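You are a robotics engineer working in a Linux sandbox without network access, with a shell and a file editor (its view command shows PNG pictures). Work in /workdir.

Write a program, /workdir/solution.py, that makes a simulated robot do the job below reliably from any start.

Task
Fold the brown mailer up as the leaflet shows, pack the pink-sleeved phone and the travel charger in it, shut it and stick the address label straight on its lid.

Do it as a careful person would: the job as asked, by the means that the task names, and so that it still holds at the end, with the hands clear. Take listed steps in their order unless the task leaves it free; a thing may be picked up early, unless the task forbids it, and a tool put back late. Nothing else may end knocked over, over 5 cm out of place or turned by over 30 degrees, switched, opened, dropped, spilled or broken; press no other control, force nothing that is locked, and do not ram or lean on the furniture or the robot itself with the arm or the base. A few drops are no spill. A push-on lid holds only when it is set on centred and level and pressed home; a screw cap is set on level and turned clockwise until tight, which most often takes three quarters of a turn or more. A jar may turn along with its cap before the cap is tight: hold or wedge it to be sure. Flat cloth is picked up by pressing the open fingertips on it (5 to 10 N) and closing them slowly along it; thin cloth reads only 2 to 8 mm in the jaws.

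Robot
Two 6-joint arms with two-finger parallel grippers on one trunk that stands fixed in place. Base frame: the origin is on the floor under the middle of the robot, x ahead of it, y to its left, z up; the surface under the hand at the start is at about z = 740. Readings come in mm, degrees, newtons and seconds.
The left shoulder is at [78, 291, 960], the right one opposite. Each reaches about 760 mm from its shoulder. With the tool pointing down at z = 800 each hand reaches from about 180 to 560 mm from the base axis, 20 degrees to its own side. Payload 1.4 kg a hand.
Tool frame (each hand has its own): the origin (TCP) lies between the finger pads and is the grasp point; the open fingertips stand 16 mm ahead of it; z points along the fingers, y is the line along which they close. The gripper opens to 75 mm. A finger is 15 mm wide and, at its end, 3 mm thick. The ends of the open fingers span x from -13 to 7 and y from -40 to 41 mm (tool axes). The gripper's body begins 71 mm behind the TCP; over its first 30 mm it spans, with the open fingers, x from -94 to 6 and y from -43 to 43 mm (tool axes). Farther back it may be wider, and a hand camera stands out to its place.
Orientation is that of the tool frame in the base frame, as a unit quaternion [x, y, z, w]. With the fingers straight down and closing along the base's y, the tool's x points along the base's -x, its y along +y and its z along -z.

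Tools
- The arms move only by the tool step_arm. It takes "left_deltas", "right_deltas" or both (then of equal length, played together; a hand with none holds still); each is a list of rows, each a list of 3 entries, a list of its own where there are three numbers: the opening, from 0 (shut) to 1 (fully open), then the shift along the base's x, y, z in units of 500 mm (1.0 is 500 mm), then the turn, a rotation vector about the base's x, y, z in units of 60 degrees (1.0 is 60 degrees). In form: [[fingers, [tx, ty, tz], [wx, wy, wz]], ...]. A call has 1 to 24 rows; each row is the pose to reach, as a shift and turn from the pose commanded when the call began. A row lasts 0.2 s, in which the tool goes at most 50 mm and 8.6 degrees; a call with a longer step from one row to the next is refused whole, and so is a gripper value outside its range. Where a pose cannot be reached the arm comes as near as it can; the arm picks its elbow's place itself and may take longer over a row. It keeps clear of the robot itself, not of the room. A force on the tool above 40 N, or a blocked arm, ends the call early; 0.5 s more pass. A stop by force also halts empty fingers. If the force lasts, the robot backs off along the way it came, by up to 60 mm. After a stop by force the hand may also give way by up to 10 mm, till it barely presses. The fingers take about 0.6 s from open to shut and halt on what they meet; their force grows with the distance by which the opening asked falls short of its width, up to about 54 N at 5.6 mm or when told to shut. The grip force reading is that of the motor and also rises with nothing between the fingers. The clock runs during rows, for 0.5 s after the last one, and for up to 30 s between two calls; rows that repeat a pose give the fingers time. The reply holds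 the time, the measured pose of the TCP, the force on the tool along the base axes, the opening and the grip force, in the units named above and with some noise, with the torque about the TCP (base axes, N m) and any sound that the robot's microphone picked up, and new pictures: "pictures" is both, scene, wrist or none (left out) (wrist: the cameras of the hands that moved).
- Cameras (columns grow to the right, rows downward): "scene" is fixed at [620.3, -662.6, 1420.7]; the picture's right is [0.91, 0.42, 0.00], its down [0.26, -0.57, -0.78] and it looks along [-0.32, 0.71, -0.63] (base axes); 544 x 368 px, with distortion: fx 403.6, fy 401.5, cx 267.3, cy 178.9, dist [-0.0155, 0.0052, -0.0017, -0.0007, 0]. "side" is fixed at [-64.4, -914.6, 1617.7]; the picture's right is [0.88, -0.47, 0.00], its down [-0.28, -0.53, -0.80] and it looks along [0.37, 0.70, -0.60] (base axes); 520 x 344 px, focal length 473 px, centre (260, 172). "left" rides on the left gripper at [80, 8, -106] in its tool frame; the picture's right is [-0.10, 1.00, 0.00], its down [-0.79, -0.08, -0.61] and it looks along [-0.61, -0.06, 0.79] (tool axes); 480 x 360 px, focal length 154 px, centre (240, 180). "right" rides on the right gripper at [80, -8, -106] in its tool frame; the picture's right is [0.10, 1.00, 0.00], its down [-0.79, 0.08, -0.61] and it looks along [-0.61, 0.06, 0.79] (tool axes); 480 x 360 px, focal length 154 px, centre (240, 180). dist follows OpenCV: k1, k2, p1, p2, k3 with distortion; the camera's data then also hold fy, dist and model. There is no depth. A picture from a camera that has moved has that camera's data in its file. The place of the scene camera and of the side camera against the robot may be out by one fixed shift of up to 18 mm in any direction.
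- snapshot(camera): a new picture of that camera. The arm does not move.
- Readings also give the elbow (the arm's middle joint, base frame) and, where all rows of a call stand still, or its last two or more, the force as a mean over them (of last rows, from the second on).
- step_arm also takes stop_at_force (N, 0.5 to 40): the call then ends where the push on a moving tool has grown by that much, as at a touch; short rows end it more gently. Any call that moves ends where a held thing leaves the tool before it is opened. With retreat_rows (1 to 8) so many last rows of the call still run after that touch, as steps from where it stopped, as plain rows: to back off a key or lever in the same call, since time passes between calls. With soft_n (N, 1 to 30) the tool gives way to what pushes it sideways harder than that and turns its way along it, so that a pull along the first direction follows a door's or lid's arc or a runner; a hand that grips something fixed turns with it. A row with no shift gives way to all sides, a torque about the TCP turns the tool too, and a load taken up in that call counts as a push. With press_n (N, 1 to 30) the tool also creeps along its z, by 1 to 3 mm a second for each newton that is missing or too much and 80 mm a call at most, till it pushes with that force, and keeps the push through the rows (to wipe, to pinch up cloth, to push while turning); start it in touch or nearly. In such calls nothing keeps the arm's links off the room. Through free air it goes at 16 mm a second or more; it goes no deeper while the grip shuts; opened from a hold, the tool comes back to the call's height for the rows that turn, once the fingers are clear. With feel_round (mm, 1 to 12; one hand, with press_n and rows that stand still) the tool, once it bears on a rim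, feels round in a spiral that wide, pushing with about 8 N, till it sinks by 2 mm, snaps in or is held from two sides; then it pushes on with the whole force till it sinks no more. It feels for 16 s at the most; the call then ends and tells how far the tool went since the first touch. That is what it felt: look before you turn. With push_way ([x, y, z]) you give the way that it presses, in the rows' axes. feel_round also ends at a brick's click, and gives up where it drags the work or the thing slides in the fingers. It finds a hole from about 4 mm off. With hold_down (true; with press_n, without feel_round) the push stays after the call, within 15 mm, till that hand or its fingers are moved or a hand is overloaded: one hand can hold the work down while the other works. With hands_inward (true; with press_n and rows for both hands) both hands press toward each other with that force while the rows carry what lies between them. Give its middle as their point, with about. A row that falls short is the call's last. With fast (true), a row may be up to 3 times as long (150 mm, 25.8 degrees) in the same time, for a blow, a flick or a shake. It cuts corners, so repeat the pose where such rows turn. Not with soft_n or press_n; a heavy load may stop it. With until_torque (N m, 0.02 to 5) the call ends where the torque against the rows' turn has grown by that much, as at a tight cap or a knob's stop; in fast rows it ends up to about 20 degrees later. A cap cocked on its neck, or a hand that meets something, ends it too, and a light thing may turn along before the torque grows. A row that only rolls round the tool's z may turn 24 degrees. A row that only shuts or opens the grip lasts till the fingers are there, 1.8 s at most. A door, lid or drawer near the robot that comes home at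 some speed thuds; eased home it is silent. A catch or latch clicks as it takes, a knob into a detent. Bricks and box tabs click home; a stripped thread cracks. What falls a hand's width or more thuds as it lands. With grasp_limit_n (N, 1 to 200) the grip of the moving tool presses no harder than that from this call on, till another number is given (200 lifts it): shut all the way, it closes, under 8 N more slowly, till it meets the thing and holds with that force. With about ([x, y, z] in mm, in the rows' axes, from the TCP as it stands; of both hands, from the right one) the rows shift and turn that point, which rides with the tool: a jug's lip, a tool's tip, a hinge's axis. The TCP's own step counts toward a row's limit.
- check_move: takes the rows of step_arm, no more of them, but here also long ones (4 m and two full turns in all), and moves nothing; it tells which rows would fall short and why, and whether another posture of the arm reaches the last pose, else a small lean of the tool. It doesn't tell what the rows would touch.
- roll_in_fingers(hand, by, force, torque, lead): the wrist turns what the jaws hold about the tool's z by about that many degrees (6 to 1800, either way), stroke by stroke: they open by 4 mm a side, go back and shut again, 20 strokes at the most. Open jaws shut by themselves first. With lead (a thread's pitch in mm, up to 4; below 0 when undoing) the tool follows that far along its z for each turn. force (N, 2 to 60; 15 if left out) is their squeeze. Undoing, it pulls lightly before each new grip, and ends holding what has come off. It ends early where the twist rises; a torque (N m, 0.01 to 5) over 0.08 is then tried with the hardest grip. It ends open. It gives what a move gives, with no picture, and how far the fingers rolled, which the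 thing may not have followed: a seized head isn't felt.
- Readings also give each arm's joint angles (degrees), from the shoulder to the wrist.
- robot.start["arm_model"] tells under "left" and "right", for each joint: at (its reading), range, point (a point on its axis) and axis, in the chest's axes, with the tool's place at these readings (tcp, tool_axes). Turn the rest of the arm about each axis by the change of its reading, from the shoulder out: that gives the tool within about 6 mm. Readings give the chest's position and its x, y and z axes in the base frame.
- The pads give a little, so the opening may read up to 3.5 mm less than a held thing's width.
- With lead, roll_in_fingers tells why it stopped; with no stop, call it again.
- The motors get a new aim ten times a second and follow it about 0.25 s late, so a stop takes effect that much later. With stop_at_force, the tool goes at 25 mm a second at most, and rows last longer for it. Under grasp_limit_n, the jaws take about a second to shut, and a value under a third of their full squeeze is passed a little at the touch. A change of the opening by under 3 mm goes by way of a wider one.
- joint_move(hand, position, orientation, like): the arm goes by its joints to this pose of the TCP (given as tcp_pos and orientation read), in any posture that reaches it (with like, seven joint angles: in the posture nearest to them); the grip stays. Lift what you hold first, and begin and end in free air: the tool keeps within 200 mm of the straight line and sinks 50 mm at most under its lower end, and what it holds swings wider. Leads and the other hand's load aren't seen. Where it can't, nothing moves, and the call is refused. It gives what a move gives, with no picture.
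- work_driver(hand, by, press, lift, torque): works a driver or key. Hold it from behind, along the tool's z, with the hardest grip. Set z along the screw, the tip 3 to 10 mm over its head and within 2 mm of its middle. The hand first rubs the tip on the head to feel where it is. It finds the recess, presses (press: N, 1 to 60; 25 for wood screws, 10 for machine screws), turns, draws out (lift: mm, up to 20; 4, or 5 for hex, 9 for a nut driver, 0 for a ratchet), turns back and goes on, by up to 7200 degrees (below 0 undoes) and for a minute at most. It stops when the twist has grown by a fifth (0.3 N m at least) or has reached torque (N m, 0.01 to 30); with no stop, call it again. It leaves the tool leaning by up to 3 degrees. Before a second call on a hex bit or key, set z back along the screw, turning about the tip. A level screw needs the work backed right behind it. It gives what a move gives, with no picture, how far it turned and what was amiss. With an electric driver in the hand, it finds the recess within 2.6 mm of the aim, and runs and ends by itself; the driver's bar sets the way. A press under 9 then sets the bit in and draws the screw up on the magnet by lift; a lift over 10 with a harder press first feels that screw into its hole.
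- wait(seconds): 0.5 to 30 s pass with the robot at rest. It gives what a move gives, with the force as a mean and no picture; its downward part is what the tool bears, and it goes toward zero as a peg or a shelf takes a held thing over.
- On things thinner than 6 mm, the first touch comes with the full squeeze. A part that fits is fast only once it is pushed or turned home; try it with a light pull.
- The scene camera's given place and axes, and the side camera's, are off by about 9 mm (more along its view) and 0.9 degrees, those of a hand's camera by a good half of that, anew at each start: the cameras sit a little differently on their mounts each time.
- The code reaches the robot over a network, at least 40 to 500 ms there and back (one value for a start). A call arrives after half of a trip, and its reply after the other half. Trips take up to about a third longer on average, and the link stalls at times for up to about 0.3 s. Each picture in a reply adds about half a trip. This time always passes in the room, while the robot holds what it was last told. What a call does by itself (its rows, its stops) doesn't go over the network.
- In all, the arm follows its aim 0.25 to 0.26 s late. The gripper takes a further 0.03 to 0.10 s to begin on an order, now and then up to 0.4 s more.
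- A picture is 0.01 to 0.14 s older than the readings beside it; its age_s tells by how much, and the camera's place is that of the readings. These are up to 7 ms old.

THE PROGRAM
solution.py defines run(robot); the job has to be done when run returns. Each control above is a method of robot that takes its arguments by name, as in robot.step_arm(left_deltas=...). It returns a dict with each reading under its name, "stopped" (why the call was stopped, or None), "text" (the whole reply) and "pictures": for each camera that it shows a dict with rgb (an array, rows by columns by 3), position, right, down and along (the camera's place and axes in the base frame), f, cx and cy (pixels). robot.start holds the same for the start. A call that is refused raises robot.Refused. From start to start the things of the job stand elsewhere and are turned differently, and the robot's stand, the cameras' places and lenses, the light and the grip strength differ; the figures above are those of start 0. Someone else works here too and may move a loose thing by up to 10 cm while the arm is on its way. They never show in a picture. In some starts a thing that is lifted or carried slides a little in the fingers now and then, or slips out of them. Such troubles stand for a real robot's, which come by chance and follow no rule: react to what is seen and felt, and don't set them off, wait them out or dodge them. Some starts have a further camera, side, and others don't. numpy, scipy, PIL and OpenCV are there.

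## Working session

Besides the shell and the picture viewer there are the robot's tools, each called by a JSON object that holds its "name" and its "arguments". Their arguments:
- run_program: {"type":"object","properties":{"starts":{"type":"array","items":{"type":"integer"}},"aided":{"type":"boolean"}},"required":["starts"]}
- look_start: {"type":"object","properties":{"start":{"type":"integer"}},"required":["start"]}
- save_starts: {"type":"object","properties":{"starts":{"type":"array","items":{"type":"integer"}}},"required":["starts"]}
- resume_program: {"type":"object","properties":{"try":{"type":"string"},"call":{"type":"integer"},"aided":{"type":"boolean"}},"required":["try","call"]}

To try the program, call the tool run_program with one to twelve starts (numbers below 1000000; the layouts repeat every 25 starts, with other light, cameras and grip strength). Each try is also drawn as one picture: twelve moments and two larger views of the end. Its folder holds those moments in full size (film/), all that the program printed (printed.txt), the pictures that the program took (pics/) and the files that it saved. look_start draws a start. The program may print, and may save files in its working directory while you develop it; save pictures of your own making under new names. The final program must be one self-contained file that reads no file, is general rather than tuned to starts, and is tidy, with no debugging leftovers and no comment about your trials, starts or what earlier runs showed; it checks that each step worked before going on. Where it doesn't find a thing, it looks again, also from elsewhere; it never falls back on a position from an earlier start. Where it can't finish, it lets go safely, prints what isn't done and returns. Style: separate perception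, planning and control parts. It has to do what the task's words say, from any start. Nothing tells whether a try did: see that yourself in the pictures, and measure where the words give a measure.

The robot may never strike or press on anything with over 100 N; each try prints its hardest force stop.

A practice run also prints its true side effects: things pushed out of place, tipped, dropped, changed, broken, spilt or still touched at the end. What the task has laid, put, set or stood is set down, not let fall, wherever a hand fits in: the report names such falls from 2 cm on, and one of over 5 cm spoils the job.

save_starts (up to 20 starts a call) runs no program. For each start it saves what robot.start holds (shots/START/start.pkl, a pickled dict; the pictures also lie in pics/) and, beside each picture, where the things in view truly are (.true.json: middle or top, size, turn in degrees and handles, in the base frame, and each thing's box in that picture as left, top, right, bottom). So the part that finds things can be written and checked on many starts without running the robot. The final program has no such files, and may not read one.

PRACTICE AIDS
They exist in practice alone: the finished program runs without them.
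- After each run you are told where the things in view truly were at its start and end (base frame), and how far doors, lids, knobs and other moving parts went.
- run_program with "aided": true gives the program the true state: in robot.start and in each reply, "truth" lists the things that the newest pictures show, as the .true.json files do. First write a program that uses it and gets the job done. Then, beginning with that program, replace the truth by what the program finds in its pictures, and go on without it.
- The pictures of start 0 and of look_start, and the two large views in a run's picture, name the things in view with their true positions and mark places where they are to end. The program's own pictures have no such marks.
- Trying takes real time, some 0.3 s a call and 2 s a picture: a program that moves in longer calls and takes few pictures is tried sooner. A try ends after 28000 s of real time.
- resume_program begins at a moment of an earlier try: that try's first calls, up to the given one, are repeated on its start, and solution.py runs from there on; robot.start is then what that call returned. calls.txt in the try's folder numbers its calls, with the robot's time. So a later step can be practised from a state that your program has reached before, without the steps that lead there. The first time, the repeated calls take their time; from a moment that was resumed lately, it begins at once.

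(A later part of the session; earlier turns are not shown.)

```bash
cd /workdir && cat src/55_moves.py
```

```text
# ============================================================================ the moves

class Moves(Bench):
    """The single moves by which the hands work on the things."""

    def hold(self, side, u, v, force, turns, z=CARD):
        """Press the mailer down with the shut fingers."""
        self.travel(side, self.at(side, u, v, max(90, z + 30), *turns, gap=0), self.at(side, u, v, z + 7, *turns, step=BRISK),
                    self.at(side, u, v, z, *turns, step=SLOW, push=(0, 0, -force)))

    def lift_off(self, side, height=90.0):
        hand = self.rig[SIDE_HAND[side]]
        here = hand.pose
        self.rig.move({hand.name: [Stop(here, None, BRISK), Stop(shift(0, 0, height) @ here, None, BRISK)]})

    def shove(self, cage, places):
        """Lead the flat blank through these places between the shut fingertips of both hands."""
        seats = dict(zip(SIDE_HAND, cage))
        places = [places[0]] + [p for a, b in zip(places, places[1:])
                                for p in np.linspace(a, b, int(np.linalg.norm((b - a) * (1, 1, 3.2)) / 8) + 2)[1:]]

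        def stop(side, place, out=0.0, rise=0.0, step=SLOW, push=(0, 0, 0)):
            return Stop(shift(0, 0, rise) @ seat_pose(side, place, seats[side], out), 0, step, push)

        def caging(side, place, before):
            tip, last, other = (seat_pose(s, p, seats[s])[:3, 3] for s, p in ((side, place), (side, before), (-side, place)))
            way = unit(tip - last)
            return stop(side, place, step=30, push=1.5 * unit(other - tip) + (1.2 + 0.6 * max(0, way[0])) * way - (0, 0, 2))

        def both(stops):
            self.rig.move({name: stops(side) for side, name in SIDE_HAND.items()})

        for side in seats:
            self.travel(side, stop(side, places[0], 12, 60, FAST), stop(side, places[0], 12, 7, BRISK))
        self.rig.settle(*HANDS)
        both(lambda side: stop(side, places[0], 12, 0, 3, (0, 0, -2)))
        tell(self, 'down', *HANDS)
        both(lambda side: caging(side, places[0], places[0])._replace(step=3))
        tell(self, 'caged', *HANDS)
        both(lambda side: [caging(side, place, before) for before, place in zip(places, places[1:])])
        self.mailer.place = np.array([*places[-1][:2], wrap(places[-1][2])])
        tell(self, 'slid', *HANDS)
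        for _ in range(2):
            lagging = [hand for hand in self.rig.hands.values() if hand.lag > 7]
            if lagging:
                self.rig.move({hand.name: Stop(hand.goal, 0, SLOW, hand.push + (hand.force - hand.push) * (0.4, 0.4, 0)) for hand in lagging})
                tell(self, 'more', *HANDS)
        both(lambda side: [stop(side, places[-1], 6), stop(side, places[-1], 8, 50, BRISK)])

    def scoop(self, side, edge, angle, push, lift, turns, finger):
        """Lift a flat flap by pressing a finger's pad against its edge; it stays part of the way up."""
        hand = self.rig[SIDE_HAND[side]]

        def stop(fold, out, rise=0.0, **more):
            return self.at(side, *edge.point(fold, out, -rise), *turns(fold), gap=2 * abs(finger), finger=finger, **more)

        def bearing(fold, share, step):
            return stop(fold, -0.5, -0.5, step=step, push=edge.force(fold, push, lift * share))

        self.travel(side, stop(0, 7, 50), stop(0, 7, 6, step=BRISK))
        self.rig.settle(hand.name)
        self.rig.move({hand.name: stop(0, 7, -0.5, step=3, push=(0, 0, -3))})
        self.rig.move({hand.name: [stop(0, -0.5, -0.5, step=2.5, push=edge.force(0, 3, -2.5)),
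                                   stop(0, -0.5, -0.5, step=4, push=edge.force(0, push, -2.5))]})
        tell(self, 'edge', hand.name)
        self.rig.move({hand.name: [bearing(a, min(1, a / 8), 4) for a in np.linspace(1, angle, 24)]})
        tell(self, 'lifted', hand.name)
        if hand.lag > 14:
            self.lift_off(side, 30)
            return False
        rest = rest_angle(angle)
        self.rig.move({hand.name: [bearing(a, (a - rest) / (angle - rest), BRISK) for a in sweep(angle, rest)]
                       + [stop(rest, 0, step=BRISK), stop(rest, 15, step=BRISK)]})
        return True

    def crank(self, side, wall, angle):
        """Take a raised ear between the fingers and turn its wall up by it."""
        name, sense = SIDE_HAND[side], 1 if wall == "back" else -1
        ear, lean = (wall + "_ear", 1), 40
        x, first = (-20, -14) if wall == "back" else (30, 14)
        rim, grip = Swing(ear, x, 52, ear), Swing(ear, x, 38, wall, {ear: 90 - lean})
        axis, v = np.array([sind(lean), 0, cosd(lean)]), grip.point(0)[1]

        def stop(point, gap, fold=0, step=SLOW, push=(0, 0, 0)):
            turns = turns_of(rx(sense * fold) @ ry(lean) @ rx(first))
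            return self.at(side, *point, *turns, gap=gap, finger=max(gap, CARD) / 2, step=step, push=push)

        self.rig.move({name: [stop((158, v, 30), 24, step=FAST), stop((155, v, 6), 24, step=BRISK), stop((139, v, 6), 24)]
                       + [stop(rim.point(a) - depth * axis, 24, push=rim.force(a, 0.5, lift))
                          for a, depth, lift in ((22, 11, 0.5), (35, 12, 1.2), (48, 14, 1.2))]})
        tell(self, 'in', name)
        self.rig.move({name: [stop(grip.point(0), 0)] * 2})
        tell(self, 'pinch', name)
        self.rig.move({name: [stop(grip.point(a), 0, a, 8) for a in sweep(0, angle, 6)]})
        tell(self, 'crank', name)
        rest = rest_angle(angle)
        self.rig.move({name: [stop(grip.point(a), 0, a, BRISK) for a in sweep(angle, rest)]
                       + [stop(grip.point(rest), 24, rest, 3), stop(grip.point(rest, 25, 12), 24, rest, 10)]})

    def flatten(self, side, wall, fold):
        """Press back down the ear by which a wall was raised."""
        ear, sense = (wall + "_ear", 1), 1 if wall == "back" else -1
        spot = Swing(ear, -sense * 14, 42, ear, {wall: fold})

        def stop(fold, above, push=0.0, step=BRISK):
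            return self.at(side, *spot.point(fold, 0, -CARD - above), 0, 10, 15, gap=0, step=step, push=(0, 0, -push))

        self.rig.move({SIDE_HAND[side]: [stop(30, 25, step=FAST), stop(26, 0), stop(12, 0, 1.5, SLOW), stop(-3, 0, 3, SLOW),
                                         stop(-3, 0, 3), stop(10, 10), stop(10, 50, step=FAST)]})

    def push_round(self, side, contact, start, end, force, limit, inward=0.0):
        """Push a raised flap on round its crease with the shut fingers, then let it spring back.

        contact(angle) gives the edge that the fingers reach past, by how much, and the hand's turns.
        The force follows what the flap needs, up to the limit. Returns the angle reached.
        """
        hand = self.rig[SIDE_HAND[side]]

        def stop(fold, push=0.0, step=10):
            edge, depth, turns = contact(fold)
            frame, point = edge.frame(fold), edge.behind(fold, turns, depth)
            way, axis = frame[:3, 2], -stance(1, 0, 0, 0, *turns)[:3, 2]
            grip = -inward * max(0, way @ axis) * unit(axis - way * (way @ axis))
            return self.at(side, *point, *turns, gap=0, step=step, push=push * (way + grip))

        grid = np.arange(start - 10, 186.0)
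        track = np.array([stop(a).pose[:3, 3] for a in grid])
        aim = reached = start
        for _ in range(20):
            last, aim = aim, min(end, max(aim, reached + (18 if reached < 100 else 12)))
            self.rig.move({hand.name: [stop(a, force * min(1, (a - start) / (8 + 0.8 * start)))
                                       for a in sweep(last, aim, 7)[1 if aim > last else 0:]]})
            gaps = np.linalg.norm(track - hand.place, axis=1)
            reached = grid[gaps.argmin()]
            lag = (hand.goal[:3, 3] - hand.place) @ unit(stop(aim, 1).push)
            tell(self, 'round %.0f/%.0f ff %.1f lag %.0f' % (reached, aim, force, lag), hand.name)
            if gaps.min() > 22 or lag < -22:
                raise Trouble("the finger left its way round the crease")
            if reached >= end - 3 or (force >= limit and (aim - reached > 6 or aim == last)):
                break
            force = min(limit, force * (1 + np.clip((aim - reached) / 40, -0.2, 0.4 if reached > 130 else 0.2)))
        rest = rest_angle(reached)
        self.rig.move({hand.name: [stop(a, force * max(0, (a - rest) / (reached - rest)) ** 2, BRISK)
                                   for a in sweep(reached, rest - 8)]})
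        return reached

    def tip_up(self, side, wall, angle, rest):
        """Start the flat front or back wall on its way by one of its ears."""
        ear = (wall + "_ear", 1)
        edge = Swing(ear, 24 if wall == "front" else -24, 52, ear)
        if self.mailer.folds[ear[0], side] < 12 and not any(
                self.scoop(side, edge, 36, 7, 1.3, lambda a: (0, 5, 8), 22) for _ in range(3)):
            raise Trouble(f"the ear of the {wall} wall slips off the finger")
        self.crank(side, wall, angle)
        self.flatten(side, wall, rest)
        self.mailer.folds.update({wall: rest, (ear[0], side): 0})

    def raise_front(self, side):
        """Fold the front wall so far over that it springs back upright, while the other hand holds the base."""
        name, folds = SIDE_HAND[side], self.mailer.folds
        edge, turns = Swing("front", -48, WALL, "front"), (90, 35, -25)

        def behind(fold, depth, clear=0.0, step=8, push=0.0):
            return self.at(side, *edge.behind(fold, turns, depth, clear), *turns, gap=0, step=step, push=(0, push, 0))

        self.hold(-side, 70, 25, 25, (90, 35, -5))
        if folds["front"] < 9:
            self.tip_up(side, "front", 42, 15)
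        self.travel(side, self.at(side, 48, -135, 60, *turns, gap=0))
        if folds["front"] < 22:
            u, v, z = edge.behind(13, turns, 10)
            self.rig.move({name: [self.at(side, u, v - 10, z, *turns, step=BRISK), behind(13, 10, 0, SLOW, 2)]})
            self.push_round(side, lambda a: (edge, 10, turns), 13, 52, 4.3, 5, 1.5)
            folds["front"] = 24
        start = folds["front"] - 2
        self.rig.move({name: [behind(start, 10, 8), behind(start, 18, 6), behind(start, 18)]})
        self.push_round(side, lambda a: (edge, np.interp(a, (70, 110), (18, 8)), turns), start, 161, 5, 16, 1.0)
        folds.update({"front": 86, ("front_ear", -1): -30, ("front_ear", 1): -30})
        self.lift_off(side)
        self.park(side)
        self.lift_off(-side)

    def raise_back(self, side):
        """Fold the back wall, first by the edge of a wing and then by its own, till it springs back upright."""
        name, folds = SIDE_HAND[side], self.mailer.folds
        wing, wall, wall_turns = Swing(("wing", 1), -78, 48, "back"), Swing("back", 78, 49, "back"), (0, -12, 55)

        def by_wall(fold):
            return wall, 0, [np.interp(fold, (112, 138), ends) for ends in zip(wall_turns, (8, -25, 32))]

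        def by_wing(fold):
            return wing, 14, (0, 10, np.interp(fold, (14, 35), (47, 55)))

        def under_wing(fold, depth, step, roll=None):
            turns = by_wing(fold)[2]
            return self.at(side, *wing.behind(fold, turns, depth, 4), *turns[:2], roll or turns[2], gap=0, step=step)

        holding = False
        if folds["back"] < 30:
            self.hold(-side, 50, 10, 25, (90, 35, 0))
            holding = True
        if folds["back"] < 12:
            self.tip_up(side, "back", 60, 24)
        if folds["back"] < 55:
            first = max(14, folds["back"] - 10)
            self.travel(side, under_wing(first, -18, FAST, 41), under_wing(first, 14, 10))
        if holding:
            self.push_round(side, by_wing, 14, 80, 2.2, 3)
            folds["back"] = 40
            self.lift_off(-side)
        self.hold(-side, 150, 20, 28, (0, 10, 25))
        if folds["back"] < 55:
            self.push_round(side, by_wing, folds["back"] - 6, 130, 1.8, 3)
            self.rig.move({name: under_wing(55, -10, BRISK)})
            folds["back"] = 66
        u, v, z = wall.behind(55, wall_turns, 0)
        self.travel(side, self.at(side, 124, v + 15, z + 25, *wall_turns, gap=0, step=BRISK), self.at(side, u, v, z, *wall_turns, step=10))
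        self.push_round(side, by_wall, 60, 158, 4.5, 19)
        self.rig.move({name: self.at(side, 150, 95, 90, *wall_turns, step=BRISK)})
        folds.update({"back": 85, ("back_ear", -1): -15, ("back_ear", 1): -15})
        self.park(side)
        self.lift_off(-side)

    def carry(self, side, place):
        """Take the raised front wall between the fingers and slide the mailer to a new place."""
        hand, grip = self.rig[SIDE_HAND[side]], Swing("front", -45, WALL - 12, "front")

        def stop(fold, gap, step):
            return self.at(side, *grip.point(fold, 0, -CARD / 2), 90, 15, 0, gap=gap, step=step)

        fold = self.mailer.folds["front"]
        self.park(-side, y=side * max(side * place[1], side * self.mailer.place[1]))
        self.travel(side, raised(stop(fold, 30, FAST), 45), stop(fold, 30, BRISK))
        self.rig.move({hand.name: [stop(88, 0, SLOW)] * 2})
        tell(self, 'pinch', hand.name)
        start, stops = self.mailer.place.copy(), []
        for share in np.linspace(0, 1, 6)[1:]:
            self.mailer.place[:] = start + share * (np.array(place) - start)
            stops.append(stop(88, 0, 10))
        self.rig.move({hand.name: stops})
        tell(self, 'carried', hand.name)
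        lag = (hand.goal[:3, 3] - hand.place) * (1, 1, 0)
        if np.linalg.norm(lag) > 4:
            self.rig.move({hand.name: Stop(shift(*lag) @ hand.goal, 0, SLOW)})
        self.let_go(side, 30, 50)

    def fold_ear(self, side, wall, angle=168):
        """Push an ear round with the shut fingers, so far that it springs back to a right angle."""
        ear, folds = (wall + "_ear", 1), {wall: 89}
        start = self.mailer.folds[ear[0], side]
        edge, depth = (Swing(ear, 46, 39, ear, folds), 20) if wall == "front" else (Swing(ear, -42, 42, ear, folds), 18)

        def stop(fold, push=0.0, step=10, depth=depth, clear=0.0):
            turns = (90, np.interp(fold, (60, 120), (25, 33)), 0) if wall == "front" else (-30, 45, np.interp(fold, (60, 120), (48, 25)))
            return self.at(side, *edge.behind(fold, turns, depth, clear), *turns, gap=0, step=step,
                           push=edge.force(fold, 0, push))

        name = SIDE_HAND[side]
        self.clamp(-side, wall)
        first = max(start - 14, -48 if wall == "front" else -36)
        self.travel(side, stop(first, 0, FAST, -50, 3), stop(first, 0, BRISK, clear=3))
        tell(self, 'behind', name)
        self.rig.move({name: [stop(a, 1.4) for a in sweep(start, angle)]})
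        tell(self, 'ear', name)
        rest = rest_angle(angle)
        self.rig.move({name: [stop(a, 0, BRISK) for a in sweep(angle, rest - 10, 15)] + [raised(stop(rest - 10, 0, FAST), 45)]})
        self.mailer.folds[ear[0], side] = rest
        self.park(side)
        self.let_go(-side, 34 if wall == "front" else 60)

    def clamp(self, side, wall, force=8.0):
        """Hold the front wall, or the back wall with the lid above it, upright and press the mailer down."""
< truncated lines 275-303 >
... 70), (0.8, 0)), push))

        def over(total, push, inward=0.0):
            spot = inner_spot(x, np.interp(total, (90, 120), (38, 45)), side_folds(total))
            leans = np.interp(total, (90, 185), (pitch, 24)), np.interp(total, (140, 185), (roll, roll + 3))
            return self.at(side, *spot.point(90, 0, 1), 0, *leans, gap=OPEN, finger=-OPEN / 2 - 1.5, step=8,
                           push=spot.force(90, 0, push) - (inward, 0, 0))

        def behind_outer(fold, push=0.0, step=8, clear=0.0):
            crest, gap = Swing(("outer", 1), x, WALL, ("outer", 1)), np.interp(fold, (55, 90), (OPEN, 52))
            return self.at(side, *crest.behind(fold, turns, 18, clear - FINGER), *turns, gap=gap, finger=gap / 2, step=step,
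                           push=crest.force(fold, 0, push))

        def astride(folds, inward, down):
            total, tip = sum(folds), inner_spot(x, 45, folds).point(folds[0])
            lean = np.interp(total, (185, 225, 255), (roll + 3, 0, -3))
            gap = min(OPEN, span_to_wall(tip, folds[0], lean) + np.interp(total, (185, 225), (8, 0)))
            return self.at(side, *tip, 0, np.interp(total, (185, 215), (24, 18)), lean, gap=gap, finger=-gap / 2, step=6,
                           push=(-inward, 0, -down))

        self.hold(-side, 48, -22, 25 if folds[0] < 35 else 15, (90, 27, -3))
        if folds[2] > 20:
            first = max(25, folds[0] - 6)
            self.travel(side, backed(behind_outer(first, 0, FAST, 4), 45), behind_outer(first, 0, BRISK, 4))
            self.rig.move({name: [behind_outer(a, np.interp(a, (50, 90), (1.2, 2.6))) for a in sweep(first + 6, 90)]})
            tell(self, 'again', name)
            if self.rig[name].lag > 14:
                raise Trouble("the side wall does not come up")
            self.rig.move({name: astride((90, *folds[1:]), 1.6, 0.8)})
            tell(self, 'astride', name)
        else:
            rim = Swing(("inner", 1), 3, INNER, ("outer", 1))
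            if folds[0] < 10 and not any(self.scoop(side, rim, 46, 4, 1.3, lambda a: (0, 12 + a / 4, 8), 22) for _ in range(3)):
                raise Trouble("the side flap slips off the finger")
            rest = rest_angle(40)
            self.travel(side, raised(under(rest - 3, 0, FAST, -5, 12), 15), under(rest - 3, 0, BRISK, clear=8), under(rest - 3))
            self.rig.move({name: [under(a, 1.3 * min(1, (a - rest) / 12)) for a in sweep(rest, 84, 8)]})
            tell(self, 'up', name)
            self.rig.move({name: [over(t, 1.5, 0.2) for t in (95, 110, 125)]})
            tell(self, 'over', name)
            self.rig.move({name: [over(t, 1.6, 0.4) for t in (140, 155, 170, 185)]})
            tell(self, 'level', name)
        holder = self.rig[SIDE_HAND[-side]]
        self.rig.move({holder.name: Stop(holder.goal, None, BRISK, (0, 0, -5))})
        totals = [total for total in (195, 205, 215, 225, 235, 245, 252) if total > 90 + sum(folds[1:])]
        self.rig.move({name: [astride(side_folds(t), 0.5, np.interp(t, (195, 225, 252), (1.8, 1.2, 0))) for t in totals]})
        tell(self, 'near', name)
        if self.rig[name].lag > 22 or self.rig[name].gap > 42:
            raise Trouble("the side wall does not stand between the fingers")

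    def lock_side(self, side):
        """Squeeze the rolled side wall, then stroke down it with a light grip, which draws its tabs into their slots."""
        name = SIDE_HAND[side]

        def pinch(gap, z=24, load=0.0, step=8):
            return self.at(side, EAR_U, -18, z, 0, 19, -1, gap=gap, step=step, push=(0, 0, -load))

        for gap in (8.0, 7.5, 8.3, 7.2):
            self.rig.move({name: [pinch(14)] + [pinch(opening) for opening in (4, 14, gap) for _ in range(2)]})
            tell(self, 'squeezed', name)
            if self.rig[name].grip < 30:
                self.rig.move({name: [pinch(gap, 5, 16, 6)] * 2})
            tell(self, 'eased', name)
            self.rig.move({name: [pinch(gap, 5, 0, 20)] + [pinch(14, 5)] * 2})
            tell(self, 'open', name)
            if self.rig.clicks >= 2:
                break
        self.let_go(side, 26, 70)
        self.mailer.folds.update({(crease, side): 90 for crease in SIDE_CREASES})
        self.park(side)
        self.lift_off(-side)

    def press_home(self, side, along):
        """Press on the top of a side wall, so that its tabs go all the way into their slots."""
        hand = self.rig[SIDE_HAND[side]]

        def stop(above, force=0.0, step=SLOW):
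            return self.at(side, HALF_U - 2, along, WALL + CARD + above, 90, 5, -5, gap=0, step=step, push=(0, 0, -force))

        self.travel(side, stop(35, 0, FAST), stop(9, 0, BRISK))
        self.rig.settle(hand.name)
        self.rig.move({hand.name: stop(0, 5, 4)})
        tell(self, 'p5', hand.name)
        if hand.place[2] > hand.goal[2, 3] - 4:
            self.rig.move({hand.name: [stop(0, 18, 10)] * 2})
            tell(self, 'p18', hand.name)
        self.rig.move({hand.name: [stop(0, 0, BRISK), stop(45, 0, BRISK)]})

    def fold_wing(self, side, angle=168):
        """Push a wing round with the shut fingers, so far that it springs back to a right angle."""
        name, wing = SIDE_HAND[side], ("wing", 1)
        spot = Swing(wing, -66, 38, wing, {"back": 89})

        def stop(fold, push=0.0, step=10, out=0.0, clear=0.0):
            heading = np.interp(fold, (0, 50, 165), (92, 88, 20))
            flank = FINGER * abs(cosd(fold + heading - 90))
            return self.at(side, *spot.point(fold, out, flank + clear), heading, 60, 0, gap=0, step=step,
                           push=spot.force(fold, 0, push))

        self.clamp(-side, "back", 5)
        self.travel(side, stop(0, 0, FAST, 40, 12), stop(0, 0, BRISK, 0, 12), stop(0, 0, BRISK))
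        tell(self, 'behind', name)
        for lo, hi in ((0, 40), (40, 90), (90, 140), (140, angle)):
            self.rig.move({name: [stop(a, 2.8 * min(1, a / 10)) for a in sweep(lo, hi)]})
            tell(self, 'wing%d' % hi, name)
        rest = rest_angle(angle)
        self.rig.move({name: [stop(a, 2.8 * max(0, (a - rest) / (angle - rest)), BRISK) for a in sweep(angle, rest - 10, 15)]
                       + [stop(rest - 10, 0, FAST, 0, 35)]})
        self.mailer.folds["wing", side] = rest
        self.park(side)
        self.let_go(-side, 60)

    def crank_tuck(self, side, angle=78):
        """Take the tuck flap between the fingers and turn it forward."""
        name = SIDE_HAND[side]
        self.clamp(side, "back", 5)

        def stop(fold):
            grip = Swing("tuck", 68, TUCK - 14, "tuck", {"back": np.interp(fold, (0, 20), (89, 86))})
            turns = turns_of(rx(fold - np.interp(fold, (0, 20), (0, 3))) @ rz(90) @ rx(52))
            return self.at(side, *grip.point(fold, 0, -CARD / 2), *turns, gap=0, step=10, push=(0, 0, -1))

        self.rig.move({name: [stop(a) for a in sweep(0, angle)]})
        tell(self, 'tuck', name)
        self.mailer.folds.update(back=86, lid=0, tuck=angle)

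    def shut_lid(self, side):
        """Take the tuck flap over from the other hand, lead it inside the front wall and press the lid shut.

        This side's fingertip bears on the flap; the other hand joins in on the lid.
        """
        name, other = SIDE_HAND[side], SIDE_HAND[-side]
        first = self.mailer.folds["tuck"]

        def back(lid):
            return np.interp(lid, (0, 16), (86, 90))

        def on_tuck(lid, tuck, share, lid_share=None, clear=0.0, step=8):
            spot = Swing("tuck", 18, TUCK_SPOT, "tuck", {"back": back(lid), "lid": lid})
            slope = back(lid) + lid + tuck - 180
            lean = np.interp(slope, (-14, 75), (5, 55))
            turns = turns_of(rx(lean) @ rz(90) @ rx(np.interp(lean, (0, 55), (20, 10))))
            force = tuck_force(lid, tuck, lid_share or 0, share) * (0, lid_share is not None, 1)
            return self.at(side, *spot.point(tuck, 0, clear + 1), *turns, gap=0, step=step, push=spot.frame(tuck)[:3, :3] @ force)

        def on_lid(lid, push, clear=0.0, step=8):
            spot = Swing("lid", 4, 38, "lid", {"back": back(lid)})
            return self.at(-side, *spot.point(lid, 0, 2.5 + clear), 90, 22, 0, gap=0, step=step, push=spot.force(lid, 0, push))

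        self.travel(side, on_tuck(0, first, 0, clear=28, step=FAST), on_tuck(0, first, 0, clear=5, step=BRISK))
        self.rig.settle(name)
        self.rig.move({name: on_tuck(0, first, 0.65, 0.35, step=SLOW)})
        tell(self, 'on', name)
        self.let_go(-side, 28)
        self.rig.move({name: [on_tuck(lid, tuck, 1, 1) for lid, tuck in ((3, 84), (7, 90), (16, 96), (26, 98), (36, 99), (44, 100))]})
        tell(self, 'half', name)
        self.mailer.folds.update(back=90, lid=44, tuck=100)
        self.travel(-side, on_lid(44, 0, 35, FAST), on_lid(44, 0, 5, BRISK), on_lid(44, 2.5, 0, SLOW))
        tell(self, 'both', name, other)
        self.rig.move({name: [on_tuck(46, 108, 1), on_tuck(48, 115, 1)], other: [on_lid(46, 4.5), on_lid(48, 6)]})
        tell(self, 'bent', name, other)
        for lids in ((52, 56), (60, 63), (66, 68)):
            self.rig.move({name: [on_tuck(lid, 113, 0.8) for lid in lids], other: [on_lid(lid, 5.5) for lid in lids]})
            tell(self, 'in%d' % lids[1], name, other)
        self.rig.move({name: [on_tuck(68, 100, 0), backed(on_tuck(68, 100, 0, step=BRISK), 35)]})
        tell(self, 'off', name, other, pic=name)
        self.rig.move({other: [on_lid(lid, 8) for lid in sweep(68, 88)]})
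        tell(self, 'down', other)
        self.rig.move({other: [on_lid(92, 14)] * 2})
        tell(self, 'home', other)
        self.rig.move({other: [on_lid(90, 0, 0, BRISK), on_lid(90, 0, 40, BRISK)]})
        self.mailer.folds.update(lid=90, tuck=90)

    def pick(self, thing, grasp):
        """Take the phone or the charger with the left hand and lift it a little."""
        hand = self.rig["left"]

        def stop(rise, gap=None, step=BRISK):
            return Stop(shift(0, 0, rise) @ thing.pose @ grasp, gap, step)

        self.rig.move({hand.name: stop(24, OPEN)})
        self.rig.settle(hand.name)
        self.rig.move({hand.name: [stop(0, None, SLOW)] + [stop(0, 0)] * 3})
        tell(self, 'grip', 'left')
        self.rig.move({hand.name: stop(30)}, carrying=True)
        if abs(hand.gap - thing.kind.size[1]) > 6:
            raise Trouble(f"the {thing.kind.name} is not in the fingers")

    def put(self, thing, grasp, height):
        """Bring the held thing over from this height and set it down."""
        hand = self.rig["left"]

        def stop(rise, step, force=0.0):
            return Stop(shift(0, 0, rise) @ thing.pose @ grasp, None, step, (0, 0, -force))

        self.rig.move({hand.name: raised(Stop(hand.goal, None, BRISK), max(0, TABLE_Z + height - hand.goal[2, 3]))}, carrying=True)
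        self.travel(-1, stop(height - thing.foot - grasp[2, 3], 25), carrying=True)
        self.rig.settle(hand.name)
        self.rig.move({hand.name: stop(10, 8)}, carrying=True)
        tell(self, 'low', 'left')
        self.rig.move({hand.name: stop(0, 3, 2)}, carrying=True)
        tell(self, 'set', 'left')
        here = Stop(hand.pose, None, SLOW)
        self.rig.move({hand.name: [here] + [here._replace(gap=thing.kind.size[1] + 6)] * 3
                       + [raised(here, 25), raised(here._replace(step=BRISK), max(50, height - thing.foot))]})

    def peel_label(self, label, turns):
        """Pinch the label's free end, from below and above, and draw it off the feeder."""
        def stop(v, z, gap, step=2):
            return Stop(label.pose @ label_stance(v, z, gap, *turns), gap, step)

        self.rig.move({"right": stop(-41, -9, 50, BRISK)})
        self.rig.settle("right")
        self.rig.move({"right": [stop(-34, -11, 50), stop(-29, -8, 50), stop(-26, -2, 50), stop(-23, 4, 50), stop(-20, 9, 40)]})
        self.rig.move({"right": [stop(-20, 9, gap, SLOW) for gap in (32, 24, 16, 8, 0, 0)]})
        tell(self, 'shut', 'right')
        self.rig.move({"right": [stop(-20, 25, 0, 4), stop(-12, 50, 0, 4), stop(0, 85, 0, SLOW)]})

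    def lay_label(self, turns, u=LABEL_U, v=0.0):
        """Let the label's far end touch the lid, roll the rest down, pin it with the other hand and slide out."""
        lean, free = 52, 62

        def stop(along, z, gap=0, step=3):
            return Stop(self.mailer.pose @ shift(u, v, LID_TOP) @ label_stance(along, z, gap, lean, *turns), gap, step)

        def pin(z, step, force=0.0):
            return self.at(-1, -LABEL_U, 26, LID_TOP + z, 90, 25, 0, gap=0, step=step, push=(0, 0, -force))

        self.travel(1, stop(-10, 74, 0, 20), stop(40 - free * sind(lean), free * cosd(lean) + 6, 0, SLOW))
        self.rig.settle("right")
        self.rig.move({"right": [stop(40 - free * cosd(a), free * sind(a)) for a in (38, 30, 22, 14, 9)] + [stop(-20, 6)]})
        tell(self, 'laid', 'right')
        self.travel(-1, pin(30, FAST), pin(5, BRISK), pin(0, SLOW, 5))
        self.rig.move({"right": [stop(-20, 6, gap, SLOW) for gap in (5, 10, 16, 22)]})
        self.rig.move({"right": [stop(-48, 6, 22), stop(-70, 30, 22, 10)]})
        self.park(1)
        self.lift_off(-1, 25)

    def wipe_label(self, u, v):
        """Stroke the label down with the shut fingers, lane by lane, while the other hand holds the mailer."""
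        def stop(lane, along, rise=0.0, force=0.0, drag=0.0, step=8):
            return self.at(1, u + lane, v + along, LID_TOP + rise, 0, 20, 15, gap=0, step=step, push=(0, -drag, -force))

        self.hold(-1, 74, 0, 12, (0, 10, 22), LID_TOP)
        self.travel(1, stop(0, 34, 30, step=FAST))
        for lane in (0, -24, 20):
            self.rig.move({"right": [stop(lane, 34, 8), stop(lane, 34, -1, 3.5, step=4), stop(lane, 24, -1, 3.5, 2), stop(lane, -34, -1, 3.5, 2)]})
            tell(self, 'wiped', 'right')
            self.rig.move({"right": [stop(lane, -34), stop(lane, -34, 10)]})
        self.park(1)
        self.lift_off(-1, 40)

    def swing_box(self, place):
        """Turn the shut mailer to the left between two fingertips, one at its front and one at its back."""
        start = self.mailer.place.copy()

        def stop(side, share, clear=0.0, z=40.0, step=SLOW, force=0.0):
            frame = on_table(*(start + share * (place - start)))
            return Stop(frame @ stance(side, 80, -side * (HALF_V + 7 + clear), z, 90, 14), 0, step, frame[:3, 1] * side * force)

        for side in SIDE_HAND:
            self.travel(side, stop(side, 0, 12, 100, FAST), stop(side, 0, 12, step=BRISK))
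        self.rig.move({name: [stop(side, 0)] + [stop(side, share, step=8, force=1.8) for share in np.linspace(0.1, 1, 10)]
                       for side, name in SIDE_HAND.items()})
        tell(self, 'swung', *HANDS)
        self.rig.move({name: [stop(side, 1, 12), stop(side, 1, 12, 100, BRISK)] for side, name in SIDE_HAND.items()})
        self.mailer.place = place
```

```bash
cd /workdir && sed -n 272,306p src/55_moves.py; cat src/60_job.py
```

```text
    def clamp(self, side, wall, force=8.0):
        """Hold the front wall, or the back wall with the lid above it, upright and press the mailer down."""
        name = SIDE_HAND[side]
        grip, lean, gap = ((Swing("front", -72, WALL - 11, wall), 38, 34) if wall == "front"
                           else (Swing("tuck", 68, TUCK - 14, wall), 52, OPEN))

        def stop(fold, rise, gap, step, push=0.0):
            return raised(self.at(side, *grip.point(fold, 0, -CARD / 2), 90, lean, 0, gap=gap, step=step,
                                  push=(0, 0, -push)), rise)

        fold = self.mailer.folds[wall]
        self.travel(side, backed(stop(fold, 10, gap, FAST), 40), stop(fold, 0, gap, BRISK))
        self.rig.move({name: [stop(89, 0, 12, SLOW)] + [stop(89, 0, 0, SLOW)] * 2})
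        self.rig.move({name: stop(89, 0, 0, SLOW, force)})
        tell(self, 'clamped', name)

    def let_go(self, side, gap=50, rise=0.0):
        hand = self.rig[SIDE_HAND[side]]
        here = Stop(hand.pose, None, BRISK)
        self.rig.move({hand.name: [here] + [here._replace(gap=gap)] * 3 + [raised(here, rise) if rise else backed(here, 40)]})

    def roll_side(self, side):
        """Raise a side flap and roll its inner panel over the ears, till the wall stands between the fingers."""
        name, pitch, roll, x = SIDE_HAND[side], 28, 30, 25
        folds = [self.mailer.folds[crease, side] for crease in SIDE_CREASES]
        edge, turns = Swing(("inner", 1), x, INNER + 2.5, ("outer", 1)), (0, pitch, roll)

        def under(fold, push=0.0, step=10, depth=None, clear=0.0):
            gap, depth = np.interp(fold, (25, 80), (0, OPEN)), depth or np.interp(fold, (20, 80), (20, 24))
            return self.at(side, *edge.behind(fold, turns, depth, clear), *turns, gap=gap, finger=-gap / 2, step=step,
                           push=edge.force(fold, push * np.interp(fold, (20, 70), (0.8, 0)), push))

        def over(total, push, inward=0.0):
            spot = inner_spot(x, np.interp(total, (90, 120), (38, 45)), side_folds(total))


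# ============================================================================ the job

def angles(crease, *values):
    return [{crease: angle} for angle in values]


class Job(Moves):
    """The steps of the job. Each acts, looks whether it worked, and tries again if not."""

    def attempt(self, name, step):
        """Run a step; after trouble, leave the hands clear and say what went wrong."""
        try:
            step(self)
            return True
        except Trouble as trouble:
            print(f"could not {name}: {trouble}")
            self.back_off()
            if self.table:
                with suppress(Trouble):
                    self.inspect()
            return False

    @contextmanager
    def trying(self):
        """Guards a move that may be tried again: after trouble the hands are drawn clear."""
        try:
            yield
        except Trouble as trouble:
            print(f"trying again: {trouble}")
            self.back_off()

    def achieve(self, station, act, choices, done, tries=4):
        """Bring the mailer to a station and act on it till the pictures show that it is done."""
        for _ in range(tries):
            if done(self.mailer.folds):
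                break
            self.bring(station)
            with self.trying():
                act()
            self.inspect(*choices)
        if not done(self.mailer.folds):
            raise Trouble(f"the card did not stay folded in {tries} tries")

    def bring(self, station):
        """Slide the mailer to a station: in a cage while it is flat, later by its front wall."""
        goal = np.array(stations(self.table, self.feeder)[station], float)
        for attempt in range(9):
            place, flat = self.mailer.place, self.mailer.folds["front"] < 60
            leniency = 1 + 0.15 * attempt
            if np.linalg.norm(goal[:2] - place[:2]) < 10 * leniency and abs(wrap(goal[2] - place[2])) < 3.5 * leniency:
                return
            with self.trying():
                if flat:
                    self.slide(goal)
                else:
                    self.carry(-1 if goal[1] + place[1] > 150 else 1, goal)
            self.inspect()
        raise Trouble("the mailer does not follow the hands")

    def slide(self, goal):
        """Move the flat blank toward a place, with as much room between hand and feeder as there is."""
        for margin in (32, 14, -1):
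            slide = Slide(self.table, self.feeder, self.mailer.place, goal, margin)
            cage, places = slide.first_stroke()
            print('   slide', margin, cage, len(places), len(slide.places), places[-1:]) #dev
            if len(places) > 1:
                self.make_room(slide)
                return self.shove(cage, places)
        raise Trouble("the hands reach no two opposite corners of the blank")

    def make_room(self, slide):
        """Put the phone and the charger aside if they lie where the blank is going to be."""
        places = stations(self.table, self.feeder)

        def needed(margin):
            return (slide.swept(margin) | footprint(Mailer(places["sides"]).outlines(), margin + 18)
                    | footprint(Mailer(places["back"]).outlines() + Mailer(places["ears"]).outlines(), margin + 4))

        for kind in (PHONE, CHARGER):
            if np.any(needed(10) & (paint([self.things[kind].outline()]) > 0)):
                self.put_aside(kind, needed(24))

    def put_aside(self, kind, taken):
        other = self.things[CHARGER if kind is PHONE else PHONE]
        places = parking_places(self.table, taken | footprint([other.outline()], 16), self.things[kind])
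        if not self.transfer(kind, [Thing(kind, np.add(place, (0, 0, end))) for place in places[:4] for end in (0, 180)], LEANS, 50):
            raise Trouble(f"the left hand does not reach the {kind.name}")

    def transfer(self, kind, goals, leans, height):
        """Move the phone or the charger to the first of these places that the left hand can take it to."""
        for _ in range(6):
            thing = self.things[kind]
            options = ((grasp, goal) for grasp in grasps(kind, leans) if self.can_grasp(thing, grasp)
                       for goal in goals if self.can_grasp(goal, grasp))
            grasp, goal = next(options, (None, None))
            if grasp is None:
                return False
            try:
                self.park(1)
                self.travel(-1, Stop(shift(0, 0, 70 + 2 * min(thing.foot, 10)) @ thing.pose @ grasp, OPEN))
                if self.look_again(kind):
                    self.pick(self.things[kind], grasp)
                    self.put(goal, grasp, height)
                    self.things[kind] = goal
                    self.look_again(kind)
                    return True
            except Trouble as trouble:
                print(f"trying again: {trouble}")
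                if isinstance(trouble, OutOfReach):
                    self.barred.append(self.rig["left"].goal)
                self.recover(kind, grasp)
                if self.packed(kind):
                    return True
        raise Trouble(f"the {kind.name} could not be moved")

    def can_grasp(self, thing, grasp):
        pose = thing.pose @ grasp
        barred = any(np.linalg.norm(difference(pose, other) * (1, 1, 0, 2, 2, 2)) < 16 for other in self.barred)
        return not barred and self.leeway(-1, [shift(0, 0, z) @ pose for z in (0, 70)]) > 5

    def look_again(self, kind):
        """Find a thing anew from where the hand for it is; tells whether it lies about where it was thought to."""
        view, thing = self.rig.look("right" if kind is LABEL else "left"), self.things[kind]
        fit = Fit([view], thing, (8, 8, 6), reaches=(10, 6, 3, 3))
        print('   again', kind.name, fit.model.place - thing.place, fit.inliers, round(fit.share, 2), round(fit.found, 2)) #dev
        if fit.inliers > 40 and fit.share > (0.6 if self.packed(kind) else 0.8) and shows(view, fit.model):
            self.things[kind] = fit.model
            return True
        self.locate(kind, [view])
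        return False

    def locate(self, kind, views=()):
        """Find a thing on the table, or else in the open mailer."""
        try:
            self.search(kind, views)
        except Trouble:
            if kind is LABEL or self.mailer.folds["outer", 1] < 80:
                raise
            self.inspect()
            self.travel(-1, self.at(-1, 0, 0, CARRY_HEIGHT, 90, 5, gap=OPEN))
            view = self.rig.look("left")
            fit = find_thing(view, kind, self.foot_in_mailer(kind))
            if not fit:
                raise
            self.things[kind] = fit.model

    def recover(self, kind, grasp):
        """After trouble with the phone or the charger: put it back if it is still held, and look for it."""
        if abs(self.rig["left"].gap - kind.size[1]) < 4:
            with suppress(Trouble):
                self.put(self.things[kind], grasp, CARRY_HEIGHT)
        self.back_off()
        self.locate(kind)

    def fold_front(self):
        self.achieve("front", lambda: self.raise_front(1),
                     [angles("front", 0, 15, 26, 40, 55, 70, 85), angles(("front_ear", 1), -42, -28, -14, 0, 20, 35),
                      angles(("front_ear", -1), -42, -28, -14, 0)],
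                     lambda folds: folds["front"] > 68)

    def fold_back(self):
        self.achieve("back", lambda: self.raise_back(1),
                     [angles("back", 0, 12, 24, 40, 52, 66, 76, 85), angles(("back_ear", 1), -28, -14, 0, 20, 35),
                      angles(("back_ear", -1), -28, -14, 0)],
                     lambda folds: folds["back"] > 74)

    def fold_ears(self):
        for wall, side in (("front", -1), ("front", 1), ("back", 1), ("back", -1)):
            ear = (wall + "_ear", side)
            self.achieve("ears", lambda: self.fold_ear(side, wall), [angles(ear, *range(-40, 96, 15))],
                         lambda folds: folds[ear] > 68)

    def fold_sides(self):
        for side in (-1, 1):
            if side not in self.locked:
                self.fold_side(side)
                self.locked.add(side)

    def fold_side(self, side):
        """Roll a side wall over the ears; both of its tabs click as they go home."""
        def roll():
            self.rig.clicks = 0
            self.roll_side(side)
            self.lock_side(side)

        creases = [(name, side) for name in SIDE_CREASES]
        states = [dict(zip(creases, folds)) for folds in ((0, 0, 0), (20, 0, 0), (45, 0, 0), (50, 45, 10), (52, 48, 38),
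                                                          (52, 46, 64), (15, 48, 64), (90, 90, 90))]
        self.achieve("sides", roll, [states], lambda folds: folds["outer", side] > 80, tries=2)
        for along in (-8, -26, 0):
            self.press_home(side, along)
            if self.rig.clicks >= 2:
                break
        self.park(side)

    def packed(self, kind):
        """Whether a thing lies in the mailer and leaves room for the wings and the tuck flap."""
        corners = apply(inv(self.mailer.pose), self.things[kind].outline())
        return bool(np.all(np.abs(corners[:, :2]) < (WING_U - 5, HALF_V - 7)))

    def foot_in_mailer(self, kind):
        return CARD + PHONE.size[2] * (kind is CHARGER and self.packed(PHONE))

    def pack(self):
        """Lay the phone in the middle of the mailer and the charger on it."""
        for kind in (PHONE, CHARGER):
            for _ in range(4):
                if self.packed(kind):
                    break
                self.bring("packing")
                place = (*apply(self.mailer.pose, (0, -1, 0))[:2], self.mailer.place[2])
                goals = [Thing(kind, np.add(place, (0, 0, end)), self.foot_in_mailer(kind)) for end in (0, 180)]
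                if not self.transfer(kind, goals, LEANS[:1], CARRY_HEIGHT):
                    self.put_aside(kind, footprint(self.mailer.outlines(), 40))
                self.inspect()
                print('   packed', kind.name, apply(inv(self.mailer.pose), self.things[kind].pose[:3, 3]), wrap(self.things[kind].place[2] - self.mailer.place[2], 180)) #dev
            if not self.packed(kind):
                raise Trouble(f"the {kind.name} does not lie in the mailer")

    def fold_wings(self):
        for side in (1, -1):
            self.achieve("lid", lambda: self.fold_wing(side), [angles(("wing", side), 0, 25, 50, 70, 92)],
                         lambda folds: folds["wing", side] > 75)

    def shut(self):
        def close():
            self.crank_tuck(1)
            self.shut_lid(-1)

        states = [{"back": back, "lid": lid, "tuck": tuck} for back, lid, tuck in
                  ((85, 0, 0), (85, 0, 38), (88, 22, 50), (89, 35, 55), (90, 51, 47), (90, 70, 90), (90, 90, 90))]
        self.achieve("lid", close, [states], lambda folds: folds["lid"] > 82)

    def take_label(self):
        """Draw the label off the feeder; returns the turns of the hand that holds it."""
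        def reach(turns):
            return self.leeway(1, [label.pose @ label_stance(v, z, 50, *turns) for v, z in ((-58, 40), (-41, -9), (0, 85))])

        for _ in range(4):
            label = self.search(LABEL)
            turns = next((turns for turns in LABEL_TURNS if reach(turns) > 7), max(LABEL_TURNS, key=reach))
            print('   label turns', turns, reach(turns)) #dev
            for _ in range(3):
                if turns[1] < 0 and self.mailer.place[2] < -68:
                    self.swing_box(np.array([404.0, 20, -62]))
                    self.inspect()
            self.travel(1, Stop(label.pose @ label_stance(-58, 40, 50, *turns), 50))
            if self.look_again(LABEL):
                self.peel_label(self.things[LABEL], turns)
                if not shows(self.rig.look("right"), self.things[LABEL]):
                    return turns
        raise Trouble("the label does not come off the feeder")

    def label_on_lid(self):
        """The label's place in the mailer's frame (u, v and its turn), or None if it is not on the lid."""
        views = self.inspect()
        label = Thing(LABEL, (*apply(self.mailer.pose, (LABEL_U, 0, 0))[:2], self.mailer.place[2]), LID_TOP - 2)
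        fit = Fit(views, label, (12, 12, 8), reaches=(12, 7, 4, 3))
        place = (*apply(inv(self.mailer.pose), fit.model.pose[:3, 3])[:2], wrap(fit.model.place[2] - self.mailer.place[2]))
        print('   label on lid', np.array(place), fit.inliers, fit.share) #dev
        return place if fit.inliers > 40 else None

    def place_label(self):
        for _ in range(2):
            with self.trying():
                self.lay_label(self.take_label()[1:])
            if self.label_on_lid():
                return
        raise Trouble("the label is not on the lid")

    def press_label(self):
        place = self.label_on_lid()
        if place:
            self.wipe_label(*place[:2])
            place = self.label_on_lid()
        if not place or abs(place[2]) > 10:
            raise Trouble("the label does not sit straight on the lid")

    STEPS = [("find the things", Bench.survey), ("fold up the front wall", fold_front), ("fold up the back wall", fold_back),
             ("fold in the ears", fold_ears), ("fold the side walls", fold_sides), ("pack the phone and the charger", pack),
             ("fold the lid's wings", fold_wings), ("shut the lid", shut), ("lay the label on the lid", place_label),
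             ("press the label down", press_label)]


def run(robot):
    job = Job(robot)
    for number, (name, step) in enumerate(Job.STEPS):
        if not any(job.attempt(name, step) for _ in range(2)):
            print("Not done: " + "; ".join(name for name, _ in Job.STEPS[number:]) + ".")
            return
    print("The mailer is folded, packed, shut and labelled.")
```

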